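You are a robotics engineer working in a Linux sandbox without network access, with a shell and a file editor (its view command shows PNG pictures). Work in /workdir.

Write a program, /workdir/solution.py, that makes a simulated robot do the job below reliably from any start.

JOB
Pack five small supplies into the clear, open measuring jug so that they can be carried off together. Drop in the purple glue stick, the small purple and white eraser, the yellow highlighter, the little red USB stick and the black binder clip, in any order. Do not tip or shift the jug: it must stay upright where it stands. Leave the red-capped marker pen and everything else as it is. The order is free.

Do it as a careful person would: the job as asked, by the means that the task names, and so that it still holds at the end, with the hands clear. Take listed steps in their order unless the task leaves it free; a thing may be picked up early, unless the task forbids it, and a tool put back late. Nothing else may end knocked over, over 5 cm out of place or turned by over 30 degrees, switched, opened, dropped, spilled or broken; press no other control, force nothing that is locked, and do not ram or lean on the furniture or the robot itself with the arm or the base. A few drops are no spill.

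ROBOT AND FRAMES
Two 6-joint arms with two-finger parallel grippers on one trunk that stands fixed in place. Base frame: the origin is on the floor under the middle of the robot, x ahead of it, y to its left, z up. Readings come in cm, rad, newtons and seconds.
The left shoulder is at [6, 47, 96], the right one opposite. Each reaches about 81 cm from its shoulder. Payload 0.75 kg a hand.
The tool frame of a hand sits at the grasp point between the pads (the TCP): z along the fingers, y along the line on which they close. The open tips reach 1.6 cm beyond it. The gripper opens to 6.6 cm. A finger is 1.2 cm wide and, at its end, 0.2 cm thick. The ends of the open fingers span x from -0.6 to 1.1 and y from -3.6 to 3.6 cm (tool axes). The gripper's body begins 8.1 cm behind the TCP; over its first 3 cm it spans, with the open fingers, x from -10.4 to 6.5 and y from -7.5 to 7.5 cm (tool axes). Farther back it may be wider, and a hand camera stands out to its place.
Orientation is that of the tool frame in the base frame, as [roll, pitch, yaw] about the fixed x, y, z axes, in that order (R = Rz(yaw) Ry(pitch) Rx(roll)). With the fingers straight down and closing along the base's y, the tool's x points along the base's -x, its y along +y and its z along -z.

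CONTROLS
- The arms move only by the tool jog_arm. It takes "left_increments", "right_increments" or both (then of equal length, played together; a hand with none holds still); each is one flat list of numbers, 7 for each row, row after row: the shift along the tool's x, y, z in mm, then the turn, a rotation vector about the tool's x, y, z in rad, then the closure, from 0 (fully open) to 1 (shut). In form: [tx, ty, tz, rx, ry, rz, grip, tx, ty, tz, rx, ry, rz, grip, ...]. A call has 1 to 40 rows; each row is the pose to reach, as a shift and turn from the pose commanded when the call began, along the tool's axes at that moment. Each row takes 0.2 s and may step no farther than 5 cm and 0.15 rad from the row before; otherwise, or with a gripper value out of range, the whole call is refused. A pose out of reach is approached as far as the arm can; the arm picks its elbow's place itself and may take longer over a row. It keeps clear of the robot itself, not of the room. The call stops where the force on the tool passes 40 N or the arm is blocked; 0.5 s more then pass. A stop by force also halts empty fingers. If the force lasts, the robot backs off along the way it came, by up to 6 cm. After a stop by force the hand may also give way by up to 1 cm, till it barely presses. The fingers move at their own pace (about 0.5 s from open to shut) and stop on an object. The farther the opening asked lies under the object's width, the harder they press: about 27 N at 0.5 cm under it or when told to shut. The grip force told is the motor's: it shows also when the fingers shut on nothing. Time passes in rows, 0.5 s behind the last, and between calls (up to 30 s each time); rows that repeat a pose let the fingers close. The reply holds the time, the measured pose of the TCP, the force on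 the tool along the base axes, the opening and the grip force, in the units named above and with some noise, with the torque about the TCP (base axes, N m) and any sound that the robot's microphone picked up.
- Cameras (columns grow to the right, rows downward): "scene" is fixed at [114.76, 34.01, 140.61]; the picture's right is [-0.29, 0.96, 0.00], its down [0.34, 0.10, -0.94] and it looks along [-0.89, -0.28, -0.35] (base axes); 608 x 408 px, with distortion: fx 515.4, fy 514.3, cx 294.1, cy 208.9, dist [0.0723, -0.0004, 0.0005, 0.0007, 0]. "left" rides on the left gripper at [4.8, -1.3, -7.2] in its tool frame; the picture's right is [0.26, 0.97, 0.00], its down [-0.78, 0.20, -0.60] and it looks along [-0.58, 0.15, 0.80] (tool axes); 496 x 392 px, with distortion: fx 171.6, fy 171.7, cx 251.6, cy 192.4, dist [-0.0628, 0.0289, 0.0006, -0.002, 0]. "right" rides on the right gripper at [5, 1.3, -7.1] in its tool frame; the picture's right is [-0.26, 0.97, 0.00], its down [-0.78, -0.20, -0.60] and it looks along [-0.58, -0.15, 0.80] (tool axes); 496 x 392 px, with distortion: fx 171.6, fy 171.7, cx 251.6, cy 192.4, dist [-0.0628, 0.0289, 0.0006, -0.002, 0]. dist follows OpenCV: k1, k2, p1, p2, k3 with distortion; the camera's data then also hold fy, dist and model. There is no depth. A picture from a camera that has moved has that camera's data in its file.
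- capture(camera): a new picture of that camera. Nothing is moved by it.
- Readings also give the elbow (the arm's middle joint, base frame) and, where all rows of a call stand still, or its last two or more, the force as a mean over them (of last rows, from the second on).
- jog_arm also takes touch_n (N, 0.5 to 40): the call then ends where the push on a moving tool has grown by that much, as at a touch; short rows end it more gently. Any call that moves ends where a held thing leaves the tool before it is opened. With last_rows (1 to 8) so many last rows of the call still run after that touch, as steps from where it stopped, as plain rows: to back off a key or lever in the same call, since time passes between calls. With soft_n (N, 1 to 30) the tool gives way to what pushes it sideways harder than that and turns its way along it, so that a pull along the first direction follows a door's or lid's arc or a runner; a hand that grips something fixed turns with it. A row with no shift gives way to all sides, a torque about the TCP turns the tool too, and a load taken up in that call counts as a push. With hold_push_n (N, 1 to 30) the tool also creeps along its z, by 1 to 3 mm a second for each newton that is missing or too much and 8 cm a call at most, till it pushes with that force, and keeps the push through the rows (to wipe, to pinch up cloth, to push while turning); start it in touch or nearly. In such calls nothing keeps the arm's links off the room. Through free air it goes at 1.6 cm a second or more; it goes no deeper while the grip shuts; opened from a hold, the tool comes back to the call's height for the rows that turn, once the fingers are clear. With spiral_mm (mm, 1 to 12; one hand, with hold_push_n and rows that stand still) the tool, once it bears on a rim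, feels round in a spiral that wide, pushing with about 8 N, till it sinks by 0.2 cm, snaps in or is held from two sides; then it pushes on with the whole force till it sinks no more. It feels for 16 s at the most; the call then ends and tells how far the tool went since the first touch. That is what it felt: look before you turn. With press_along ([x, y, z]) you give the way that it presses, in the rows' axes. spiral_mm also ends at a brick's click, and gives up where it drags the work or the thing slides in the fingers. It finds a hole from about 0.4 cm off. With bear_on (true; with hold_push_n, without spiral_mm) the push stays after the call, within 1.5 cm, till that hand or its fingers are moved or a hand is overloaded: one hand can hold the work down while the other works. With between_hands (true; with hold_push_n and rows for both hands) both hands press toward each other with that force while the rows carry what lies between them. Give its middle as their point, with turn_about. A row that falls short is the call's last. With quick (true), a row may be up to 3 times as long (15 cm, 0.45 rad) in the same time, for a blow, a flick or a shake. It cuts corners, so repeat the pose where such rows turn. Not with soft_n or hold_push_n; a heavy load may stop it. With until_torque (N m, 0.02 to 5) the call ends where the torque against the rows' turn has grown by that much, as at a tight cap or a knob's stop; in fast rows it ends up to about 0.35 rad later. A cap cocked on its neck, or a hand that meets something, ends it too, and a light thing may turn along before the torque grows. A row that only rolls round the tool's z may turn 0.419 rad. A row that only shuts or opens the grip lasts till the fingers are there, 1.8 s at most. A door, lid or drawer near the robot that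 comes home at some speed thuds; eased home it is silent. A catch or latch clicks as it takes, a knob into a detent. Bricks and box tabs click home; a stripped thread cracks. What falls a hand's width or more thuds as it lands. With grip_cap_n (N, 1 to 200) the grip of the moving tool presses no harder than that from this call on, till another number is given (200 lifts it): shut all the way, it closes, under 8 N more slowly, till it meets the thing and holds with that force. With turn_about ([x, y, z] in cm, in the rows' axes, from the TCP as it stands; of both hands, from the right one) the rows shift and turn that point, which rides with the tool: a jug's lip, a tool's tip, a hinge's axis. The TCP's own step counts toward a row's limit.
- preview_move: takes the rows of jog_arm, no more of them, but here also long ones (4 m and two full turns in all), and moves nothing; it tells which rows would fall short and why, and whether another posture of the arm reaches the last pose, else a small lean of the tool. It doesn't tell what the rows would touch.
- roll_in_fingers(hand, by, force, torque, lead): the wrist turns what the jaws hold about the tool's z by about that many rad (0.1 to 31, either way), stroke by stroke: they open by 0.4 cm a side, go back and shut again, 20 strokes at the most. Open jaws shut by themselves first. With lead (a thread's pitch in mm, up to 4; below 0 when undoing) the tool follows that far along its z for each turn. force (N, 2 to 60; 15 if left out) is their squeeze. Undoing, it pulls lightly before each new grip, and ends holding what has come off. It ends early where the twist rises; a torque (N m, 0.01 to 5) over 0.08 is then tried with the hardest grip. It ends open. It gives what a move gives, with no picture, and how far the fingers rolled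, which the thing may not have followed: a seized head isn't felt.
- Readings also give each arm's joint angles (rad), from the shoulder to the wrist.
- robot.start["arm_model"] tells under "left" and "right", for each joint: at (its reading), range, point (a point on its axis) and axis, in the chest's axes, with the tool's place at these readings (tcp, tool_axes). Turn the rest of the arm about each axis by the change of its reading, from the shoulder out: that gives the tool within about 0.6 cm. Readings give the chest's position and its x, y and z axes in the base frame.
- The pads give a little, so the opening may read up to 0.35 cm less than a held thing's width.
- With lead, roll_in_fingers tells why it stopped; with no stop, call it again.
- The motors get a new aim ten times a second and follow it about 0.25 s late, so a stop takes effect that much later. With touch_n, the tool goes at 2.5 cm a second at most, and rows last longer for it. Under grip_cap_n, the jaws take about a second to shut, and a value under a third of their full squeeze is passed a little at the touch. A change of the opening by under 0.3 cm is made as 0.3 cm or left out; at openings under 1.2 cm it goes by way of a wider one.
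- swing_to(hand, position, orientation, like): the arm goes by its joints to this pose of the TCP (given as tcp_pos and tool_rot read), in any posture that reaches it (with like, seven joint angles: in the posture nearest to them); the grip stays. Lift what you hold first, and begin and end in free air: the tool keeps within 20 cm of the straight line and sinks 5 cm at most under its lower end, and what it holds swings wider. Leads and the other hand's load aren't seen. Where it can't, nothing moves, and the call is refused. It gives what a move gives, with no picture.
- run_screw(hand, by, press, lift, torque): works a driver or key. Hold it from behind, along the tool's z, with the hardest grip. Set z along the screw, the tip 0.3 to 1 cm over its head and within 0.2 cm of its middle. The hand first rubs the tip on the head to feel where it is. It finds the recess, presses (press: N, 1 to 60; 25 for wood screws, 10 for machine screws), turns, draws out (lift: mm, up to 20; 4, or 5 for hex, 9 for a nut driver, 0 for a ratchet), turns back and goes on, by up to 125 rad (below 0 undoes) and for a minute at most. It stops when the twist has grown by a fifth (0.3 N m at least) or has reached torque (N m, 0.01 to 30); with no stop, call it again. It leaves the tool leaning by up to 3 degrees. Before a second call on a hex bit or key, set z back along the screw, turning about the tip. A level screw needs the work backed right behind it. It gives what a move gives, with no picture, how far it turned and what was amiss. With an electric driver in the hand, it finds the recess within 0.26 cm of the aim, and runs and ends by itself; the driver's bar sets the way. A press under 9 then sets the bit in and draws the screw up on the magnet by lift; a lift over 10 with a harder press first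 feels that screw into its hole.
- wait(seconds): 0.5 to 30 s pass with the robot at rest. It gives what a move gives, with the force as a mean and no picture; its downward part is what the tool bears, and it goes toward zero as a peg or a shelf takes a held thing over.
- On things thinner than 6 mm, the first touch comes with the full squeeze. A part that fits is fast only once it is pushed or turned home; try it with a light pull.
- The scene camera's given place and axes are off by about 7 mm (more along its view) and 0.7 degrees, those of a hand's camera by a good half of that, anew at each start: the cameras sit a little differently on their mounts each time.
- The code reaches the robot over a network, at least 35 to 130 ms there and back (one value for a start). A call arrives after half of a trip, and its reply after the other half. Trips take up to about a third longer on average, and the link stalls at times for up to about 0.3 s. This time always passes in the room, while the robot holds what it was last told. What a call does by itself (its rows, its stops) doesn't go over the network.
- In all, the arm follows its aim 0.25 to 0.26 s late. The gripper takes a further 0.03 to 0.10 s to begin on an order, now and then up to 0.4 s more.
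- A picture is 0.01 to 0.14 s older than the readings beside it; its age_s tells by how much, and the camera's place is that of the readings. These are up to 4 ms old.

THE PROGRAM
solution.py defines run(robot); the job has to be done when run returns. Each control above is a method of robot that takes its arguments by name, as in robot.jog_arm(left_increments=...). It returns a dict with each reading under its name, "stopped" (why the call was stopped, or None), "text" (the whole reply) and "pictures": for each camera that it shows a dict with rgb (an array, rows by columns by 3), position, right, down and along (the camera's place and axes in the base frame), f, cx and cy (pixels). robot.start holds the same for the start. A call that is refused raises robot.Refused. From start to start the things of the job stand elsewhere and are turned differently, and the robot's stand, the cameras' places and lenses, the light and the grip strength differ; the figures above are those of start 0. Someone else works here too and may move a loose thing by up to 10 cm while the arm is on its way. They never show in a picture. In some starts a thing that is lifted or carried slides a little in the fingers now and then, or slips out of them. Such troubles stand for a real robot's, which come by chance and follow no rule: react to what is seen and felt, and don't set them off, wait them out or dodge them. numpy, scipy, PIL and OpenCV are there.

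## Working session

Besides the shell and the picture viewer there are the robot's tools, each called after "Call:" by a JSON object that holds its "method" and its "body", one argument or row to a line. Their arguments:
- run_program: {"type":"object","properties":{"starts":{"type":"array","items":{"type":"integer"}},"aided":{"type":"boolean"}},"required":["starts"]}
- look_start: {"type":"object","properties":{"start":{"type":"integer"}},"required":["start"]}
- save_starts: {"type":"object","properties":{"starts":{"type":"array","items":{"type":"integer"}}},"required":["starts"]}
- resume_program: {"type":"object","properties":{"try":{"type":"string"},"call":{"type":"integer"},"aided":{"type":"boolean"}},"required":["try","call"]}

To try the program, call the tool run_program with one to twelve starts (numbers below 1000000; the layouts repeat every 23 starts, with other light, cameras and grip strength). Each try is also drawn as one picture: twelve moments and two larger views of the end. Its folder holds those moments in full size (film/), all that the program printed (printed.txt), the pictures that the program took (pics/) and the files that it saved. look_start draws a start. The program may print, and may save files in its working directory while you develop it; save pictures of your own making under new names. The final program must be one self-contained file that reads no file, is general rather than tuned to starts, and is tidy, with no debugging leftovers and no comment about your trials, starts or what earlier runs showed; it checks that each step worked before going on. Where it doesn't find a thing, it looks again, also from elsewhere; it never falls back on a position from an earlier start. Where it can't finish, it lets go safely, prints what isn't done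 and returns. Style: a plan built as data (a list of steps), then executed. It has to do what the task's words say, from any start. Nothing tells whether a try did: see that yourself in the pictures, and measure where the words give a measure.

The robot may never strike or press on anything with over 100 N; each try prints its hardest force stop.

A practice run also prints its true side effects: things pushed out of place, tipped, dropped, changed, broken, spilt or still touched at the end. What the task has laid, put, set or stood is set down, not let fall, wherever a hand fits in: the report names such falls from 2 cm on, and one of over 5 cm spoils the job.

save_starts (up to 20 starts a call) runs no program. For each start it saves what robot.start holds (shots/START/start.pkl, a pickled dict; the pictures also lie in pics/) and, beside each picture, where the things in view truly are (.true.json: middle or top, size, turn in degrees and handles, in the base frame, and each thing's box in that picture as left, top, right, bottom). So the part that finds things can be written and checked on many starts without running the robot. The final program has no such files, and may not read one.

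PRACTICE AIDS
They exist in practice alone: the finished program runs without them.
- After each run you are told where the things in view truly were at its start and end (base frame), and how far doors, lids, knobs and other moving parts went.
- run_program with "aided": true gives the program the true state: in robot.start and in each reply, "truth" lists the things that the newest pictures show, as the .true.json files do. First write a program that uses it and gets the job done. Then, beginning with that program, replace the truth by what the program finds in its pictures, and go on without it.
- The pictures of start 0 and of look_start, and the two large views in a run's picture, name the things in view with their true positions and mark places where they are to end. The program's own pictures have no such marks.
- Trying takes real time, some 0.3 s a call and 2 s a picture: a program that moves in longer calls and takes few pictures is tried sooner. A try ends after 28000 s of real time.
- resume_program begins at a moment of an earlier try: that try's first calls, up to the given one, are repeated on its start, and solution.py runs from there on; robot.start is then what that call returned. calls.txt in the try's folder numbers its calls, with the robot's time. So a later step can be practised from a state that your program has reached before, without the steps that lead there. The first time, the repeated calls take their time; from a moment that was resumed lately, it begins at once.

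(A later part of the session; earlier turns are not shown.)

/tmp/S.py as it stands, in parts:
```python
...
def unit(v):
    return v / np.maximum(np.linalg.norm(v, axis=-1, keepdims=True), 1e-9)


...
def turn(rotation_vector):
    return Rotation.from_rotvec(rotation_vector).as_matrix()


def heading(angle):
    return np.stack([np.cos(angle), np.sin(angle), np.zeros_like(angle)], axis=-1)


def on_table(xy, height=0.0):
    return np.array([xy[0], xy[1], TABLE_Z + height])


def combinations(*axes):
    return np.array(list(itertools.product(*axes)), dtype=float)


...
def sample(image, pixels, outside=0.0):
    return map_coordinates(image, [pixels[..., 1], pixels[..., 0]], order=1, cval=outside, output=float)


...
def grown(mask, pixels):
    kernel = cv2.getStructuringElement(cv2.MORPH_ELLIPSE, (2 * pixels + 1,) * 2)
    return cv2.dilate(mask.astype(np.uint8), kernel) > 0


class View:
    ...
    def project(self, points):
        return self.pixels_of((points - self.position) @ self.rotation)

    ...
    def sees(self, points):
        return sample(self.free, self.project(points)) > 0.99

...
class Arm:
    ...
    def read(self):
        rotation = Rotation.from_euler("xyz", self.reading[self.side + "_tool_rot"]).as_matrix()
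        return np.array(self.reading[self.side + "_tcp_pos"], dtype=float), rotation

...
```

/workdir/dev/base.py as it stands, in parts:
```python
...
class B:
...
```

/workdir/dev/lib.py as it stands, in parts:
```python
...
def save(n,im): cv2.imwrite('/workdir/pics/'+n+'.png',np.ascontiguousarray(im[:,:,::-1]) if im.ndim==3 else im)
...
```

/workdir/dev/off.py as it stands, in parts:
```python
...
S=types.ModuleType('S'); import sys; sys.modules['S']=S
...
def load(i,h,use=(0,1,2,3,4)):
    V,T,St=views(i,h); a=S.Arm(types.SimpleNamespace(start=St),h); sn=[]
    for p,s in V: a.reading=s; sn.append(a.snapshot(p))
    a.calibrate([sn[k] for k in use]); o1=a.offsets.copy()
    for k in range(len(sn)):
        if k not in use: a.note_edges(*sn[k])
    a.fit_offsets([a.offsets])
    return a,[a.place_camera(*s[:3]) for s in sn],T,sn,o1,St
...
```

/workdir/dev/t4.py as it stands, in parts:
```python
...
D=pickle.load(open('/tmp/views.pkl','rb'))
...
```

View /workdir/pics/z.png

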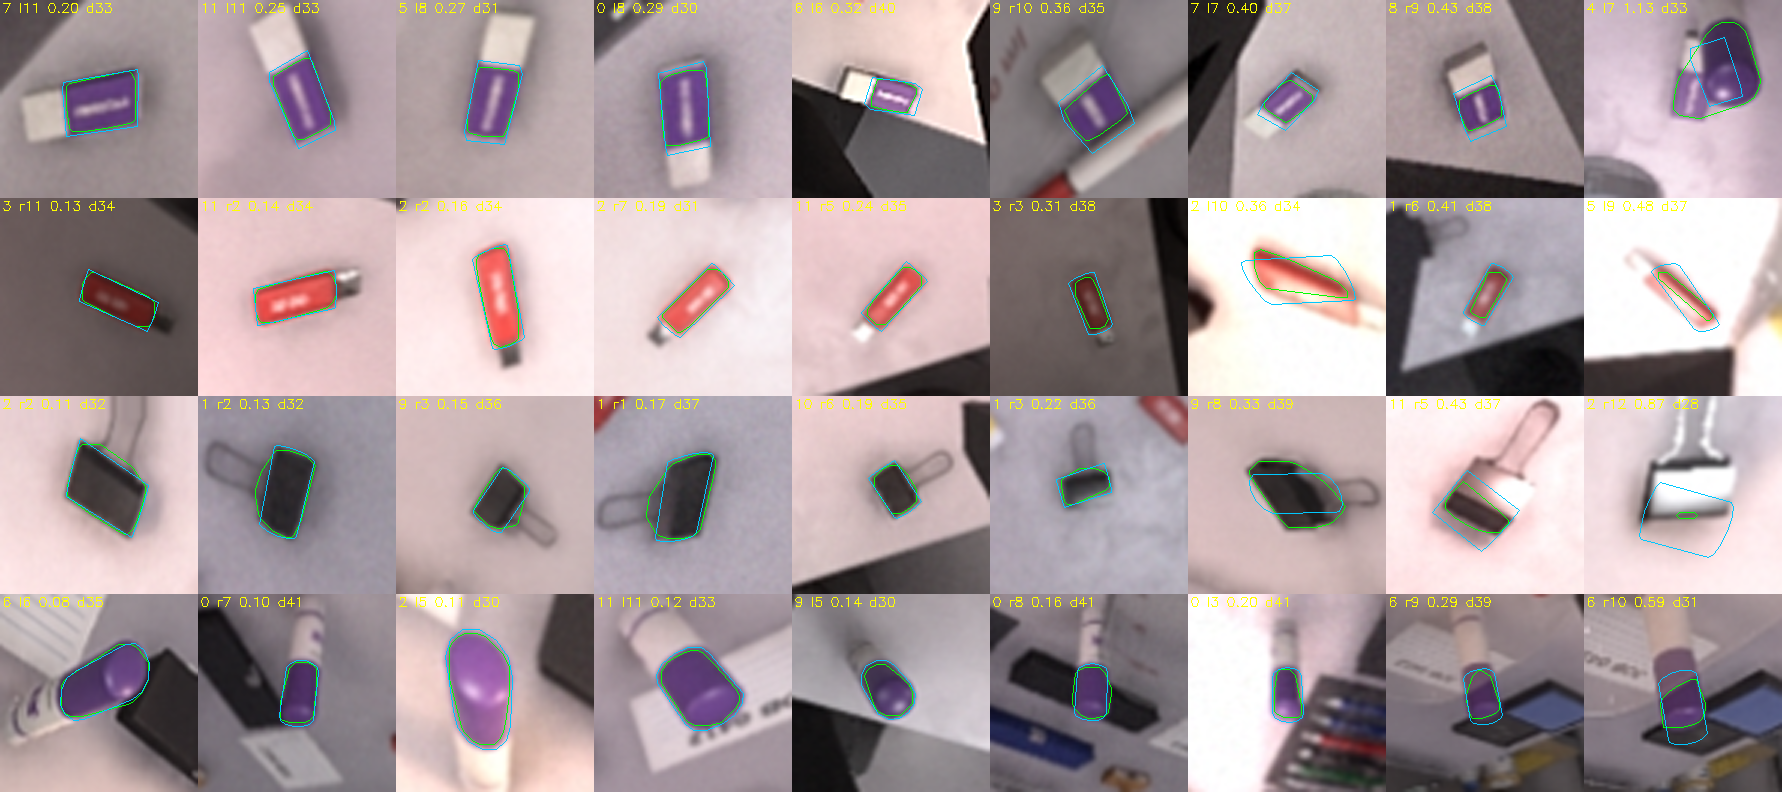

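```bash
cd /workdir/dev; cat > t6.py <<'E'
from t4 import *
rec=[r for r in pickle.load(open('/tmp/rec.pkl','rb')) if r['hid']==0 and r['d']<42 and r['mf']<.3 and r['n']!='binder clip']
A=[];y=[];G=[];B=[]
for r in rec:
    v=D[r['i'],r['h']][r['vi']]; P=v.tool[0]; el,wr,ax=v.sk; o=v.off
    ray=r['p']-v.position; J=np.c_[-np.eye(2),ray[:2]/ray[2]]
    rad=S.unit((P-v.sh)*[1,1,0])
    f=[np.cross(ax[0],P-v.sh)*o[0],np.cross(ax[2],P-wr)*o[2],np.cross(ax[0],P-v.sh)*o[2],np.cross(ax[3],P-wr)*o[3],np.cross(ax[1],P-v.sh)*o[3],np.cross(ax[1],P-el)*o[3],S.UP,rad,v.tool[1][:,0]]
    A.append(J@np.array(f).T); y.append(r['e']); G+=[(r['i'],r['h'])]*2; B.append(J)
A=np.vstack(A); y=np.concatenate(y); B=np.vstack(B)
for cols in([6,7,8],[0,1,6,7,8],[1,2,3,4,5,6,7,8],range(9)):
    x=np.linalg.lstsq(A[:,cols],y,rcond=None)[0]; print(list(cols),x,y.std(),(y-A[:,cols]@x).std())
res=[]
for g in sorted(set(G)):
    m=np.array([k==g for k in G]); x=np.linalg.lstsq(B[m],y[m],rcond=None)[0]; res+=list(y[m]-B[m]@x); print(x,end='')
print(np.std(res))
# jug contours
Z=np.arange(-1,16,.1); Rr=np.arange(3,7.5,.05); acc=np.zeros((3,len(Z),len(Rr))); n=0; hacc=0;hn=0
an=np.linspace(0,2*np.pi,36,endpoint=False); hd=S.heading(an)
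for i in range(12):
    J=D[i,'T']['measuring jug']; a=np.radians(J['yaw']); c=S.on_table(J['centre'][:2])-1.4*S.heading(a)
    for v in D[i,'left'][:12]+D[i,'right'][:12]:
        if not v.sees((c+3*S.UP)[None])[0] or np.linalg.norm(c-v.position)>45: continue
        I=np.log(cv2.GaussianBlur(v.rgb[...,0].astype('f4'),(0,0),1)+8); I[S.grown(v.free==0,2)]=np.nan
        def sc(c):
            p=c[...,None,:]+3.0*S.UP
            return np.nansum(np.tanh(20*(S.sample(I,v.project(p+5.0*hd),np.nan)-S.sample(I,v.project(p+4.5*hd),np.nan))),-1)
        cs=c+S.combinations(np.arange(-1.5,1.6,.1),np.arange(-1.5,1.6,.1),[0]); c2=cs[sc(cs).argmax()]
        res.append((S.turn(-a*S.UP)@(c2-c))[:2]); n+=1
        L=S.sample(I,v.project(c2+Z[:,None,None,None]*S.UP+Rr[None,:,None,None]*hd),np.nan)
        g=np.nan_to_num(np.tanh(20*(np.roll(L,-3,1)-np.roll(L,3,1)))); tow=hd@S.unit((v.position-c)*[1,1,0])
        for k,m in enumerate((tow>.5,abs(tow)<=.5,tow<-.5)): acc[k]+=g[...,m].mean(-1)
        if abs(S.unit(v.position-c)@S.heading(a+np.pi/2))>.35:
            L=S.sample(I,v.project(c2+Z[:,None,None]*S.UP+np.arange(-8,12,.1)[None,:,None]*S.heading(a)),np.nan)
            L0=np.where(np.isnan(L),np.nanmean(L),L); hacc=hacc+np.nan_to_num(np.tanh(15*(L-cv2.GaussianBlur(L0,(0,0),8)))); hn+=1
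e=np.array(res[-n:]); print(n,np.median(e,0),e.std(0))
im=np.hstack([(128+a/n*200) for a in acc]+[128+hacc/hn*250]).clip(0,255).astype('u1')[::-1]
save('z',cv2.resize(im,None,fx=3,fy=3))
E
python3 t6.py
```

```text
[6, 7, 8] [-0.04 -0.06  0.08] 0.38016980456350813 0.3678057981648016
[0, 1, 6, 7, 8] [-0.07  0.01 -0.04 -0.06  0.08] 0.38016980456350813 0.3663597284305849
[1, 2, 3, 4, 5, 6, 7, 8] [ 0.89 -0.38  0.92  0.22 -0.45 -0.03 -0.06  0.1 ] 0.38016980456350813 0.3136810026578786
[0, 1, 2, 3, 4, 5, 6, 7, 8] [-0.59  0.87 -0.52  0.92  0.23 -0.45 -0.06 -0.06  0.07] 0.38016980456350813 0.30199498875702574
[-0.14  0.41 -0.02][ 0.21 -0.01 -0.11][ 0.02  0.49 -0.21][-0.15  0.29  0.09][-0.04 -0.41  0.21][ 0.06 -0.41 -0.11][-0.19  0.5   0.01][ 0.36 -0.84 -0.53][-0.57 -0.75  0.02][ 0.16 -0.13 -0.19][ 0.03  0.12 -0.19][ 0.2   0.56 -0.18][-0.34  0.24  0.06][-0.17  0.2  -0.27][-0.25  0.03  0.12][ 0.07 -0.34 -0.37][ 0.07  0.17 -0.1 ][-0.1   0.46 -0.27][-0.21 -0.23 -0.2 ][ 0.06 -0.15 -0.22][-0.2   0.65  0.42][-0.3  -0.01 -0.03][-0.1  -0.2   0.04][-0.05 -0.01 -0.04]0.19310201908182578
147 [ 0.15 -0.07] [1.02 1.06]
```

View /workdir/pics/z.png

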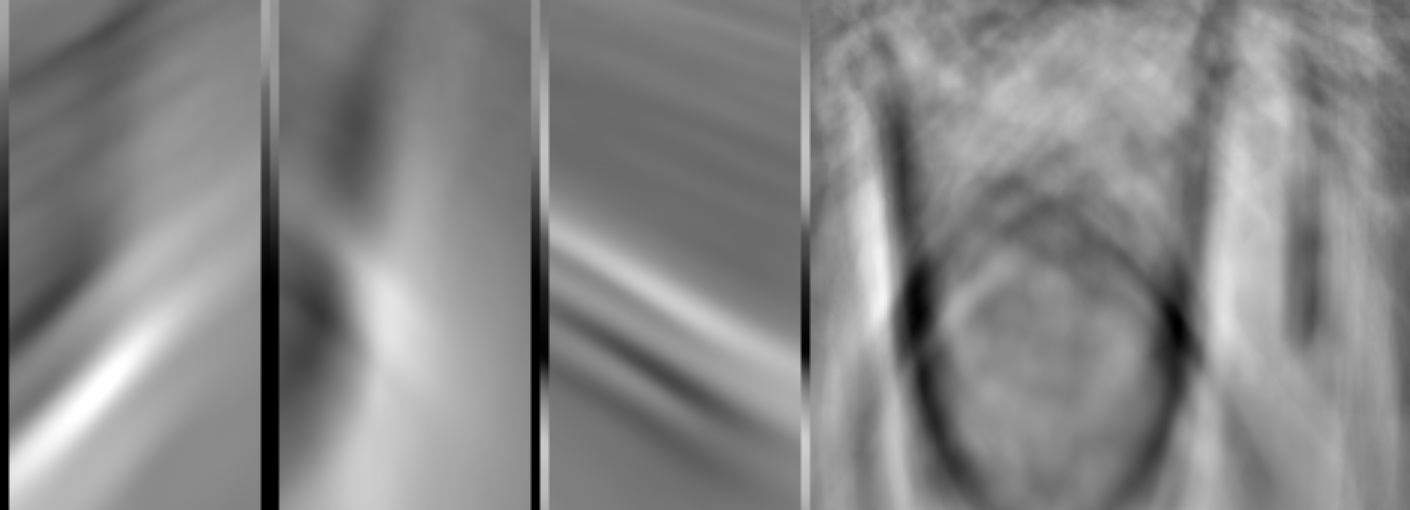

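```bash
cd /workdir/dev; python3 - <<'E'
s=open('t6.py').read()
s=s.replace("res+=list(y[m]-B[m]@x); print(x,end='')","res+=list(y[m]-B[m]@x)\n    for v in D[g]: v.position=v.position+x")
s=s.replace("c2=cs[sc(cs).argmax()]","c2=c")
s=s.replace("(tow>.5,abs(tow)<=.5,tow<-.5)","(tow>.9,abs(tow)<=.1,tow<-.9)")
s=s.replace("save('z',cv2.resize(im,None,fx=3,fy=3))","""top=cv2.cvtColor(cv2.resize(im,(1410,510)),cv2.COLOR_GRAY2RGB); ims=[]
pickle.dump(D,open('/tmp/views_c.pkl','wb'))
for i,h,k in[(9,'left',9),(7,'right',4),(4,'right',8)]:
    v=D[i,h][k]; J=D[i,'T']['measuring jug']; a=np.radians(J['yaw']); c=S.on_table(J['centre'][:2])-1.4*S.heading(a); u=v.project(c+7*S.UP)
    im=cv2.resize(cv2.getRectSubPix(v.rgb,(188,188),tuple(map(float,u))),(470,470),interpolation=cv2.INTER_CUBIC); im=((im-np.median(im))*2+150).clip(0,255).astype('u1')
    for z,r in((0,4.5),(3.2,4.7),(14.5,5.9)):
        for q in (v.project(c+z*S.UP+r*hd)-u)*2.5+234.5: cv2.circle(im,tuple(q.round().astype(int)),1,(255,0,0),-1)
    ims.append(im)
save('z',np.vstack([top,np.hstack(ims)]))""")
open('t6.py','w').write(s)
E
python3 t6.py >/dev/null
```

```text
(no output)
```

View /workdir/pics/z.png

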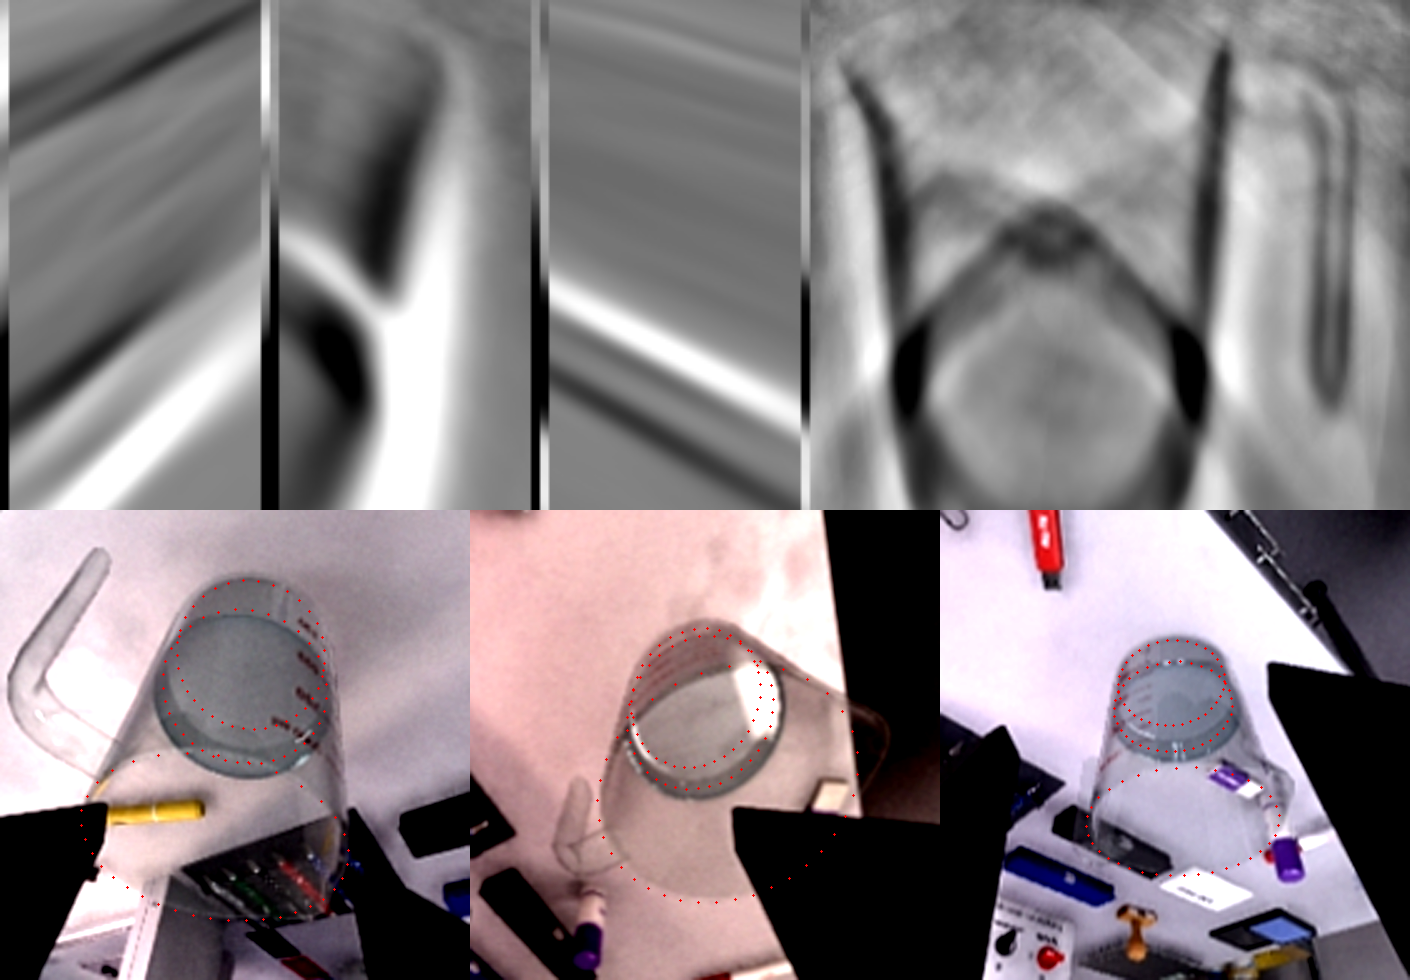

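```bash
cd /workdir; ls; ls dev dev/src runs; cat dev/src/a_base.py
```

```text
dev
pics
runs
shots
solution.py
start0
summ.py
dev:
base.py
fing.py
lib.py
manh.py
mount.py
mounts.pkl
off.py
rot2.py
rot3.py
rots.pkl
src
t1.py
t2.py
t3.py
t4.py
t5.py
t6.py

dev/src:
a_base.py
b_see.py

runs:
002_start0
002_start4
003_start0
003_start1
003_start10
003_start11
003_start2
003_start3
003_start4
003_start5
003_start6
003_start7
003_start8
003_start9
004_start0
"""Pack five small supplies into the measuring jug.

Lengths are in cm and angles in rad, in the base frame. A tool pose is the vector
[x, y, z, lean about x, lean about y, yaw]; with its last three at zero the fingers
point straight down and close along y.
"""
import itertools
from collections import namedtuple

import cv2
import numpy as np
from scipy.ndimage import map_coordinates
from scipy.optimize import least_squares, minimize
from scipy.spatial.transform import Rotation

UP = np.array([0.0, 0.0, 1.0])
FINGERS_DOWN = np.diag([-1.0, 1.0, -1.0])
TABLE_Z = 85.0

OPEN_WIDTH = 6.6
TIP = np.array([0.25, 0.0, 1.6])
# Cross sections of a finger: z, x from, x to, then y from and y to beyond half the opening.
FINGER_SECTIONS = np.array([
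    [1.6, -0.25, 0.75, 0.0, 0.15],
    [-3.4, -2.05, 2.2, 0.45, 2.2],
    [-4.5, -2.45, 3.1, 0.55, 2.6],
    [-5.7, -2.8, 3.3, 0.6, 2.9],
    [-6.6, -2.8, 0.0, 0.6, 2.9],
])
# The outline of a finger as its hand's camera sees it: x, y beyond half the opening, z.
FINGER_OUTLINE = np.array([[1.35, 1.55, -1.5], [0.75, 0.08, 1.6], [-0.25, 0.0, 1.6], [-2.41, 0.6, -4.5]])


# ---------------------------------------------------------------- geometry

def unit(v):
    return v / np.maximum(np.linalg.norm(v, axis=-1, keepdims=True), 1e-9)


def dot(a, b):
    return np.sum(a * b, axis=-1)


def wrap(angle, period=2 * np.pi):
    return (angle + period / 2) % period - period / 2


def turn(rotation_vector):
    return Rotation.from_rotvec(rotation_vector).as_matrix()


def heading(angle):
    return np.stack([np.cos(angle), np.sin(angle), np.zeros_like(angle)], axis=-1)


def on_table(xy, height=0.0):
    return np.array([xy[0], xy[1], TABLE_Z + height])


def combinations(*axes):
    return np.array(list(itertools.product(*axes)), dtype=float)


def box_edges(low, high, spacing=1.2):
    """Points along the twelve edges of a box."""
    axes = [np.linspace(a, b, int(np.ceil((b - a) / spacing)) + 1) for a, b in zip(low, high)]
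    points = combinations(*axes)
    return points[(np.isclose(points, low) | np.isclose(points, high)).sum(axis=1) >= 2]


def orientation(pose):
    """The rotation matrix of a pose, or of each of many."""
    return turn(pose[..., 3:] * [1, 1, 0]) @ turn(pose[..., 3:] * UP) @ FINGERS_DOWN


def as_pose(position, rotation):
    fingers = rotation[..., 2]
    lean = unit(np.cross(fingers, UP)) * np.arccos(np.clip(-fingers[..., 2:], -1, 1))
    level = turn(-lean) @ rotation @ FINGERS_DOWN
    yaw = np.arctan2(level[..., 1, :1], level[..., 0, :1])
    return np.concatenate([position, lean[..., :2], yaw], axis=-1)


def shifted(pose, shift):
    moved = np.array(pose, dtype=float)
    moved[..., :3] += shift
    return moved


def carried(poses, points):
    """Where points of the tool frame are at each pose."""
    return poses[..., None, :3] + points @ np.swapaxes(orientation(poses), -1, -2)


def line_of_poses(start, end, step, angle_step=0.1):
    change = end - start
    count = max(1.0, np.linalg.norm(change[:3]) / step, np.linalg.norm(change[3:]) / angle_step)
    return np.linspace(start, end, int(np.ceil(count)) + 1)[1:]


# ---------------------------------------------------------------- pictures

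def sample(image, pixels, outside=0.0):
    return map_coordinates(image, [pixels[..., 1], pixels[..., 0]], order=1, cval=outside, output=float)


def fill_hull(mask, pixels, value=1):
    corners = np.clip(np.round(pixels), -5000, 5000).astype(np.int32)
    cv2.fillConvexPoly(mask, cv2.convexHull(corners), value)
    return mask


def grown(mask, pixels):
    kernel = cv2.getStructuringElement(cv2.MORPH_ELLIPSE, (2 * pixels + 1,) * 2)
    return cv2.dilate(mask.astype(np.uint8), kernel) > 0


class View:
    """A picture without lens distortion, with the place of its camera."""

    def __init__(self, picture, camera):
        self.camera = camera
        self.focal = np.array([picture["f"], picture.get("fy", picture["f"])])
        self.centre = np.array([picture["cx"], picture["cy"]])
        matrix = np.array([[self.focal[0], 0, self.centre[0]], [0, self.focal[1], self.centre[1]], [0, 0, 1]])
        rgb = np.ascontiguousarray(picture["rgb"], dtype=np.uint8)
        rows, columns = rgb.shape[:2]
        distortion = np.array(picture.get("dist", np.zeros(5)), dtype=float)
        x, y = cv2.initUndistortRectifyMap(matrix, distortion, None, matrix, (columns, rows), cv2.CV_32FC1)
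        self.rgb = cv2.remap(rgb, x, y, cv2.INTER_CUBIC, borderMode=cv2.BORDER_REPLICATE)
        self.grey = cv2.cvtColor(self.rgb, cv2.COLOR_RGB2GRAY)
        self.free = np.zeros((rows, columns), np.uint8)
        self.free[1:-1, 1:-1] = ((x > 0) & (x < columns - 1) & (y > 0) & (y < rows - 1))[1:-1, 1:-1]
        self.position = np.array(picture["position"], dtype=float)
        axes = np.array([picture["right"], picture["down"], picture["along"]], dtype=float)
        self.rotation = Rotation.from_matrix(axes.T).as_matrix()

    def pixels_of(self, local):
        return local[..., :2] / np.maximum(local[..., 2:], 0.2) * self.focal + self.centre

    def project(self, points):
        return self.pixels_of((points - self.position) @ self.rotation)

    def local_rays(self, pixels):
        flat = (pixels - self.centre) / self.focal
        return unit(np.concatenate([flat, np.ones_like(flat[..., :1])], axis=-1))

    def on_level(self, pixels, height=0.0):
        """Where the pixels' rays meet the level that lies this high over the table."""
        rays = self.local_rays(pixels) @ self.rotation.T
        return self.position + rays * (TABLE_Z + height - self.position[2]) / np.minimum(rays[..., 2:], -1e-3)

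    def sees(self, points):
        return sample(self.free, self.project(points)) > 0.99

    def outline(self, points):
        return fill_hull(np.zeros_like(self.free), self.project(points)) > 0

    def straight_edges(self):
        """The two ends of each straight edge, in pixels."""
        detector = cv2.createLineSegmentDetector(cv2.LSD_REFINE_STD, 0.9, 0.7, 1.5)
        found = detector.detect((255 * (self.grey / 255.0) ** 0.7).astype(np.uint8))[0]
        ends = np.zeros((0, 2, 2)) if found is None else found.reshape(-1, 2, 2).astype(float)
        keep = np.linalg.norm(ends[:, 1] - ends[:, 0], axis=1) > 14
        for share in (0.15, 0.5, 0.85):
            keep &= sample(self.free, share * ends[:, 0] + (1 - share) * ends[:, 1]) > 0.99
        return ends[keep]

    def edge_planes(self):
        """For each straight edge, the normal of its plane through the camera, and its length."""
        ends = self.straight_edges()
        rays = self.local_rays(ends)
        return unit(np.cross(rays[:, 0], rays[:, 1])), np.linalg.norm(ends[:, 1] - ends[:, 0], axis=1)


def square_up(normals, lengths, axes, spread, guesses):
    """The small turns about each edge's axes that best make the edges run along x, y or z."""
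    noise = np.hypot(0.003, 0.35 / lengths)
    effect = np.cross(axes, normals[:, None])

    def agreement(angles):
        miss = np.abs(normals + np.einsum("k,nkj->nj", angles, effect)).min(axis=1)
        return np.sqrt(lengths) @ np.exp(-0.5 * miss ** 2 / (noise ** 2 + 0.015 ** 2))

    angles = np.array(max(guesses, key=agreement))
    for sweep in range(12):
        turned = normals
        for k in reversed(range(len(angles))):
            turned = Rotation.from_rotvec(axes[:, k] * angles[k]).apply(turned)
        nearest = np.eye(3)[np.abs(turned).argmin(axis=1)]
        miss = dot(turned, nearest)
        slope = dot(axes, np.cross(turned, nearest)[:, None])
        weight = 1 / (noise * (1 + (miss / np.hypot(2 * noise, 0.03 * 0.6 ** sweep)) ** 2)) ** 2
        stiffness = (slope.T * weight) @ slope + np.diag(4 / spread ** 2)
        angles = angles - np.linalg.solve(stiffness, slope.T @ (weight * miss) + 4 * angles / spread ** 2)
    return angles


def scene_view(picture):
    view = View(picture, "scene")
    normals, lengths = view.edge_planes()
    if len(lengths) > 20:
        axes = np.tile(np.eye(3), (len(lengths), 1, 1))
        correction = square_up(normals @ view.rotation.T, lengths, axes, np.full(3, 0.012), [np.zeros(3)])
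        view.rotation = turn(correction) @ view.rotation
    return view


# ---------------------------------------------------------------- arms

class Setback(Exception):
    """A step did not work out."""


class Arm:
    """One arm with its gripper and camera. Poses are the true ones, not the motors' readings."""

    # How far off the base, shoulder, forearm, wrist bend, wrist roll and camera mount may read.
    OFFSET_SPREAD = np.radians([1.0, 1.0, 3.5, 2.5, 3.0, 0.4, 0.4])

    def __init__(self, robot, side):
        self.robot, self.side, self.reading = robot, side, robot.start
        model = robot.start["arm_model"][side]
        points = np.array(model["point"], dtype=float)
        shoulder, elbow, wrist = points[1], points[3], points[5]
        self.shoulder = np.array(robot.start["chest position"]) + shoulder @ np.array(robot.start["chest axes"])
        self.upper_arm = np.linalg.norm(elbow - shoulder)
        self.forearm = np.linalg.norm(wrist - elbow)
        self.hand = np.linalg.norm(model["tcp"] - wrist)
        self.outward = np.sign(self.shoulder[1])
        self.offsets = np.zeros(len(self.OFFSET_SPREAD))
        self.opening = OPEN_WIDTH
        self.load = np.zeros((0, 3))
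        self.mount = None
        self.edges = []

    def read(self):
        rotation = Rotation.from_euler("xyz", self.reading[self.side + "_tool_rot"]).as_matrix()
        return np.array(self.reading[self.side + "_tcp_pos"], dtype=float), rotation

    @property
    def width(self):
        return self.reading[self.side + "_grip_width"]

    @property
    def pose(self):
        position, rotation = self.read()
        return self.unwound(as_pose(position, self.misreading(position, rotation) @ rotation))

    def bearing(self, point):
        return np.arctan2(point[..., 1] - self.shoulder[1], point[..., 0] - self.shoulder[0])

    def unwound(self, pose):
        """The same pose, with the yaw by which the wrist gets there."""
        bearing = self.bearing(pose)
        return np.concatenate([pose[..., :5], (bearing + wrap(pose[..., 5] - bearing))[..., None]], axis=-1)

    def skeleton(self, position, rotation):
        """The elbow, the wrist and the axes that the offsets turn about."""
        wrist = position - self.hand * rotation[..., 2]
        reach = np.linalg.norm(wrist - self.shoulder, axis=-1, keepdims=True)
        ahead = (wrist - self.shoulder) / reach
        across = unit(np.cross(UP, ahead))
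        along = (reach ** 2 + self.upper_arm ** 2 - self.forearm ** 2) / (2 * reach)
        rise = np.sqrt(np.maximum(self.upper_arm ** 2 - along ** 2, 0))
        elbow = self.shoulder + along * ahead + rise * np.cross(ahead, across)
        forearm = unit(wrist - elbow)
        x, y, z = np.moveaxis(rotation, -1, 0)
        axes = [np.broadcast_to(UP, z.shape), across, forearm, unit(np.cross(forearm, z)), z, x, y]
        return elbow, wrist, np.stack(axes, axis=-2)

    def misreading(self, position, rotation, joints=5):
        """The turn from the orientation that is read to the true one."""
        axes = self.skeleton(position, rotation)[2]
        total = np.eye(3)
        for k in range(joints):
            total = total @ turn(axes[..., k, :] * self.offsets[k])
        return total

    def as_read(self, poses):
        position, wanted = poses[..., :3], orientation(poses)
        rotation = wanted
        for _ in range(2):
            rotation = np.swapaxes(self.misreading(position, rotation), -1, -2) @ wanted
        return position, rotation

    def slack(self, poses):
        """What is left to the arm's limits (cm, or steps of 0.1 rad): in stretch, and in all."""
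        _, wrist, axes = self.skeleton(*self.as_read(poses))
        _, across, forearm, bend_axis, z, _, y = np.moveaxis(axes, -2, 0)
        reach = self.upper_arm + self.forearm - 1.2 - np.linalg.norm(wrist - self.shoulder, axis=-1)
        bend = np.arccos(np.clip(dot(forearm, z), -1, 1))
        twist = np.arccos(np.clip(dot(across, bend_axis), -1, 1))
        yaw = poses[..., 5] - self.bearing(poses)
        roll = yaw + wrap(np.arctan2(dot(np.cross(y, bend_axis), z), dot(y, bend_axis)) - yaw)
        stretch = np.minimum(reach, 10 * (2.13 - bend))
        return stretch, np.min([stretch, 10 * (bend - 0.4), 10 * (1.4 - twist), 10 * (2.95 - np.abs(roll))], axis=0)

    def within_reach(self, poses):
        """The poses with the fingers leant away from the shoulder as far as the arm needs it."""
        poses = np.array(poses, dtype=float)
        for _ in range(30):
            short = np.maximum(-self.slack(poses)[0], 0)
            if short.max() < 0.05:
                break
            poses[..., 3:] += np.cross(heading(self.bearing(poses)), UP) * np.minimum(0.05 * short, 0.1)[..., None]
        return poses

    def follow(self, poses, **options):
        """Move through the poses, one row each. Returns why the move was stopped, if it was."""
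        for first in range(0, len(poses), 40):
            position, rotation = self.read()
            positions, rotations = self.as_read(poses[first:first + 40])
            wanted = np.hstack([10 * (positions - position) @ rotation,
                                Rotation.from_matrix(rotation.T @ rotations).as_rotvec()])
            rows = np.hstack([wanted, np.full((len(wanted), 1), 1 - self.opening / OPEN_WIDTH)])
            self.reading = self.robot.jog_arm(**{self.side + "_increments": rows.ravel().tolist()}, **options)
            if self.reading["stopped"]:
                return self.reading["stopped"]
        return None

    def snapshot(self, picture=None):
        """A picture of this hand's camera, with the hand's readings."""
        picture = picture or self.robot.capture(camera=self.side)["pictures"][self.side]
        return View(picture, self.side), *self.read(), self.width

    def calibrate(self, snapshots):
        """Learn the camera's place from the open fingers and the offsets from the room's edges."""
        self.mount = self.find_mount(snapshots)
        for snapshot in snapshots:
            self.note_edges(*snapshot)
        steps = np.radians(np.arange(-9, 9.1, 1.5))
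        self.fit_offsets(combinations([0], [0], steps, steps[1:-1], steps, [0], [0]))
        return [self.place_camera(*snapshot[:3]) for snapshot in snapshots]

    def look(self):
        snapshot = self.snapshot()
        self.note_edges(*snapshot)
        self.fit_offsets([self.offsets])
        return self.place_camera(*snapshot[:3])

    def find_mount(self, snapshots):
        lens = snapshots[0][0]
        given = np.mean([(view.position - at) @ rotation for view, at, rotation, _ in snapshots], axis=0)
        axes = Rotation.from_matrix([rotation.T @ view.rotation for view, _, rotation, _ in snapshots])
        axes = axes.mean().as_matrix()
        blend = np.mean([view.grey for view, _, _, _ in snapshots], axis=0)
        points, normals = [], []
        for side in (-1, 1):
            corners = (FINGER_OUTLINE + [0, OPEN_WIDTH / 2, 0]) * [1, side, 1]
            for a, b, count in zip(corners, corners[1:], (10, 4, 12)):
                along = side * unit(lens.pixels_of((b - given) @ axes) - lens.pixels_of((a - given) @ axes))
                points.extend(np.linspace(a, b, count + 2)[1:-1])
                normals.extend([[-along[1], along[0]]] * count)
        points, normals = np.array(points), np.array(normals)

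        def contrast(places, image, gap):
            pixels = lens.pixels_of((points - places[..., None, :]) @ axes)
            outer, inner = sample(image, pixels + gap * normals), sample(image, pixels - gap * normals)
            return np.mean((outer - inner) / np.sqrt(outer + inner + 10), axis=-1)

        steps = np.arange(-1.8, 1.81, 0.15)
        places = given + combinations(steps, steps, steps)
        rough = places[contrast(places, cv2.GaussianBlur(blend, (0, 0), 1.5), 3).argmax()]
        sharp = cv2.GaussianBlur(blend, (0, 0), 0.8)
        simplex = np.vstack([rough, rough + 0.1 * np.eye(3)])
        best = minimize(lambda place: -contrast(place, sharp, 1), rough, method="Nelder-Mead",
                        options={"initial_simplex": simplex, "xatol": 0.005})
        return best.x, axes

    def note_edges(self, view, position, rotation, width):
        """Blank out the gripper and its load, and keep the straight edges of the rest."""
        place, axes = self.mount
        view.free[int(0.86 * len(view.free)):] = 0
        for side, k in itertools.product((-1, 1), range(len(FINGER_SECTIONS) - 1)):
            corners = [[x, side * (width / 2 + y), z + 0.1] for z, x0, x1, y0, y1 in FINGER_SECTIONS[k:k + 2]
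                       for x in (x0 - 0.12, x1 + 0.12) for y in (y0 - 0.12, y1 + 0.12)]
            fill_hull(view.free, view.pixels_of((corners - place) @ axes), 0)
        if len(self.load):
            fill_hull(view.free, view.pixels_of((self.load - place) @ axes), 0)
        if position[2] > TABLE_Z + 15:
            normals, lengths = view.edge_planes()
            joint_axes = np.tile(self.skeleton(position, rotation)[2], (len(lengths), 1, 1))
            self.edges.append((normals @ (rotation @ axes).T, lengths, joint_axes))

    def fit_offsets(self, guesses):
        normals, lengths, axes = (np.concatenate(column) for column in zip(*self.edges))
        if len(lengths) > 20:
            self.offsets = square_up(normals, lengths, axes, self.OFFSET_SPREAD, guesses)

    def place_camera(self, view, position, rotation):
        place, axes = self.mount
        view.position = position + self.misreading(position, rotation) @ rotation @ place
        view.rotation = self.misreading(position, rotation, len(self.offsets)) @ rotation @ axes
        return view
```

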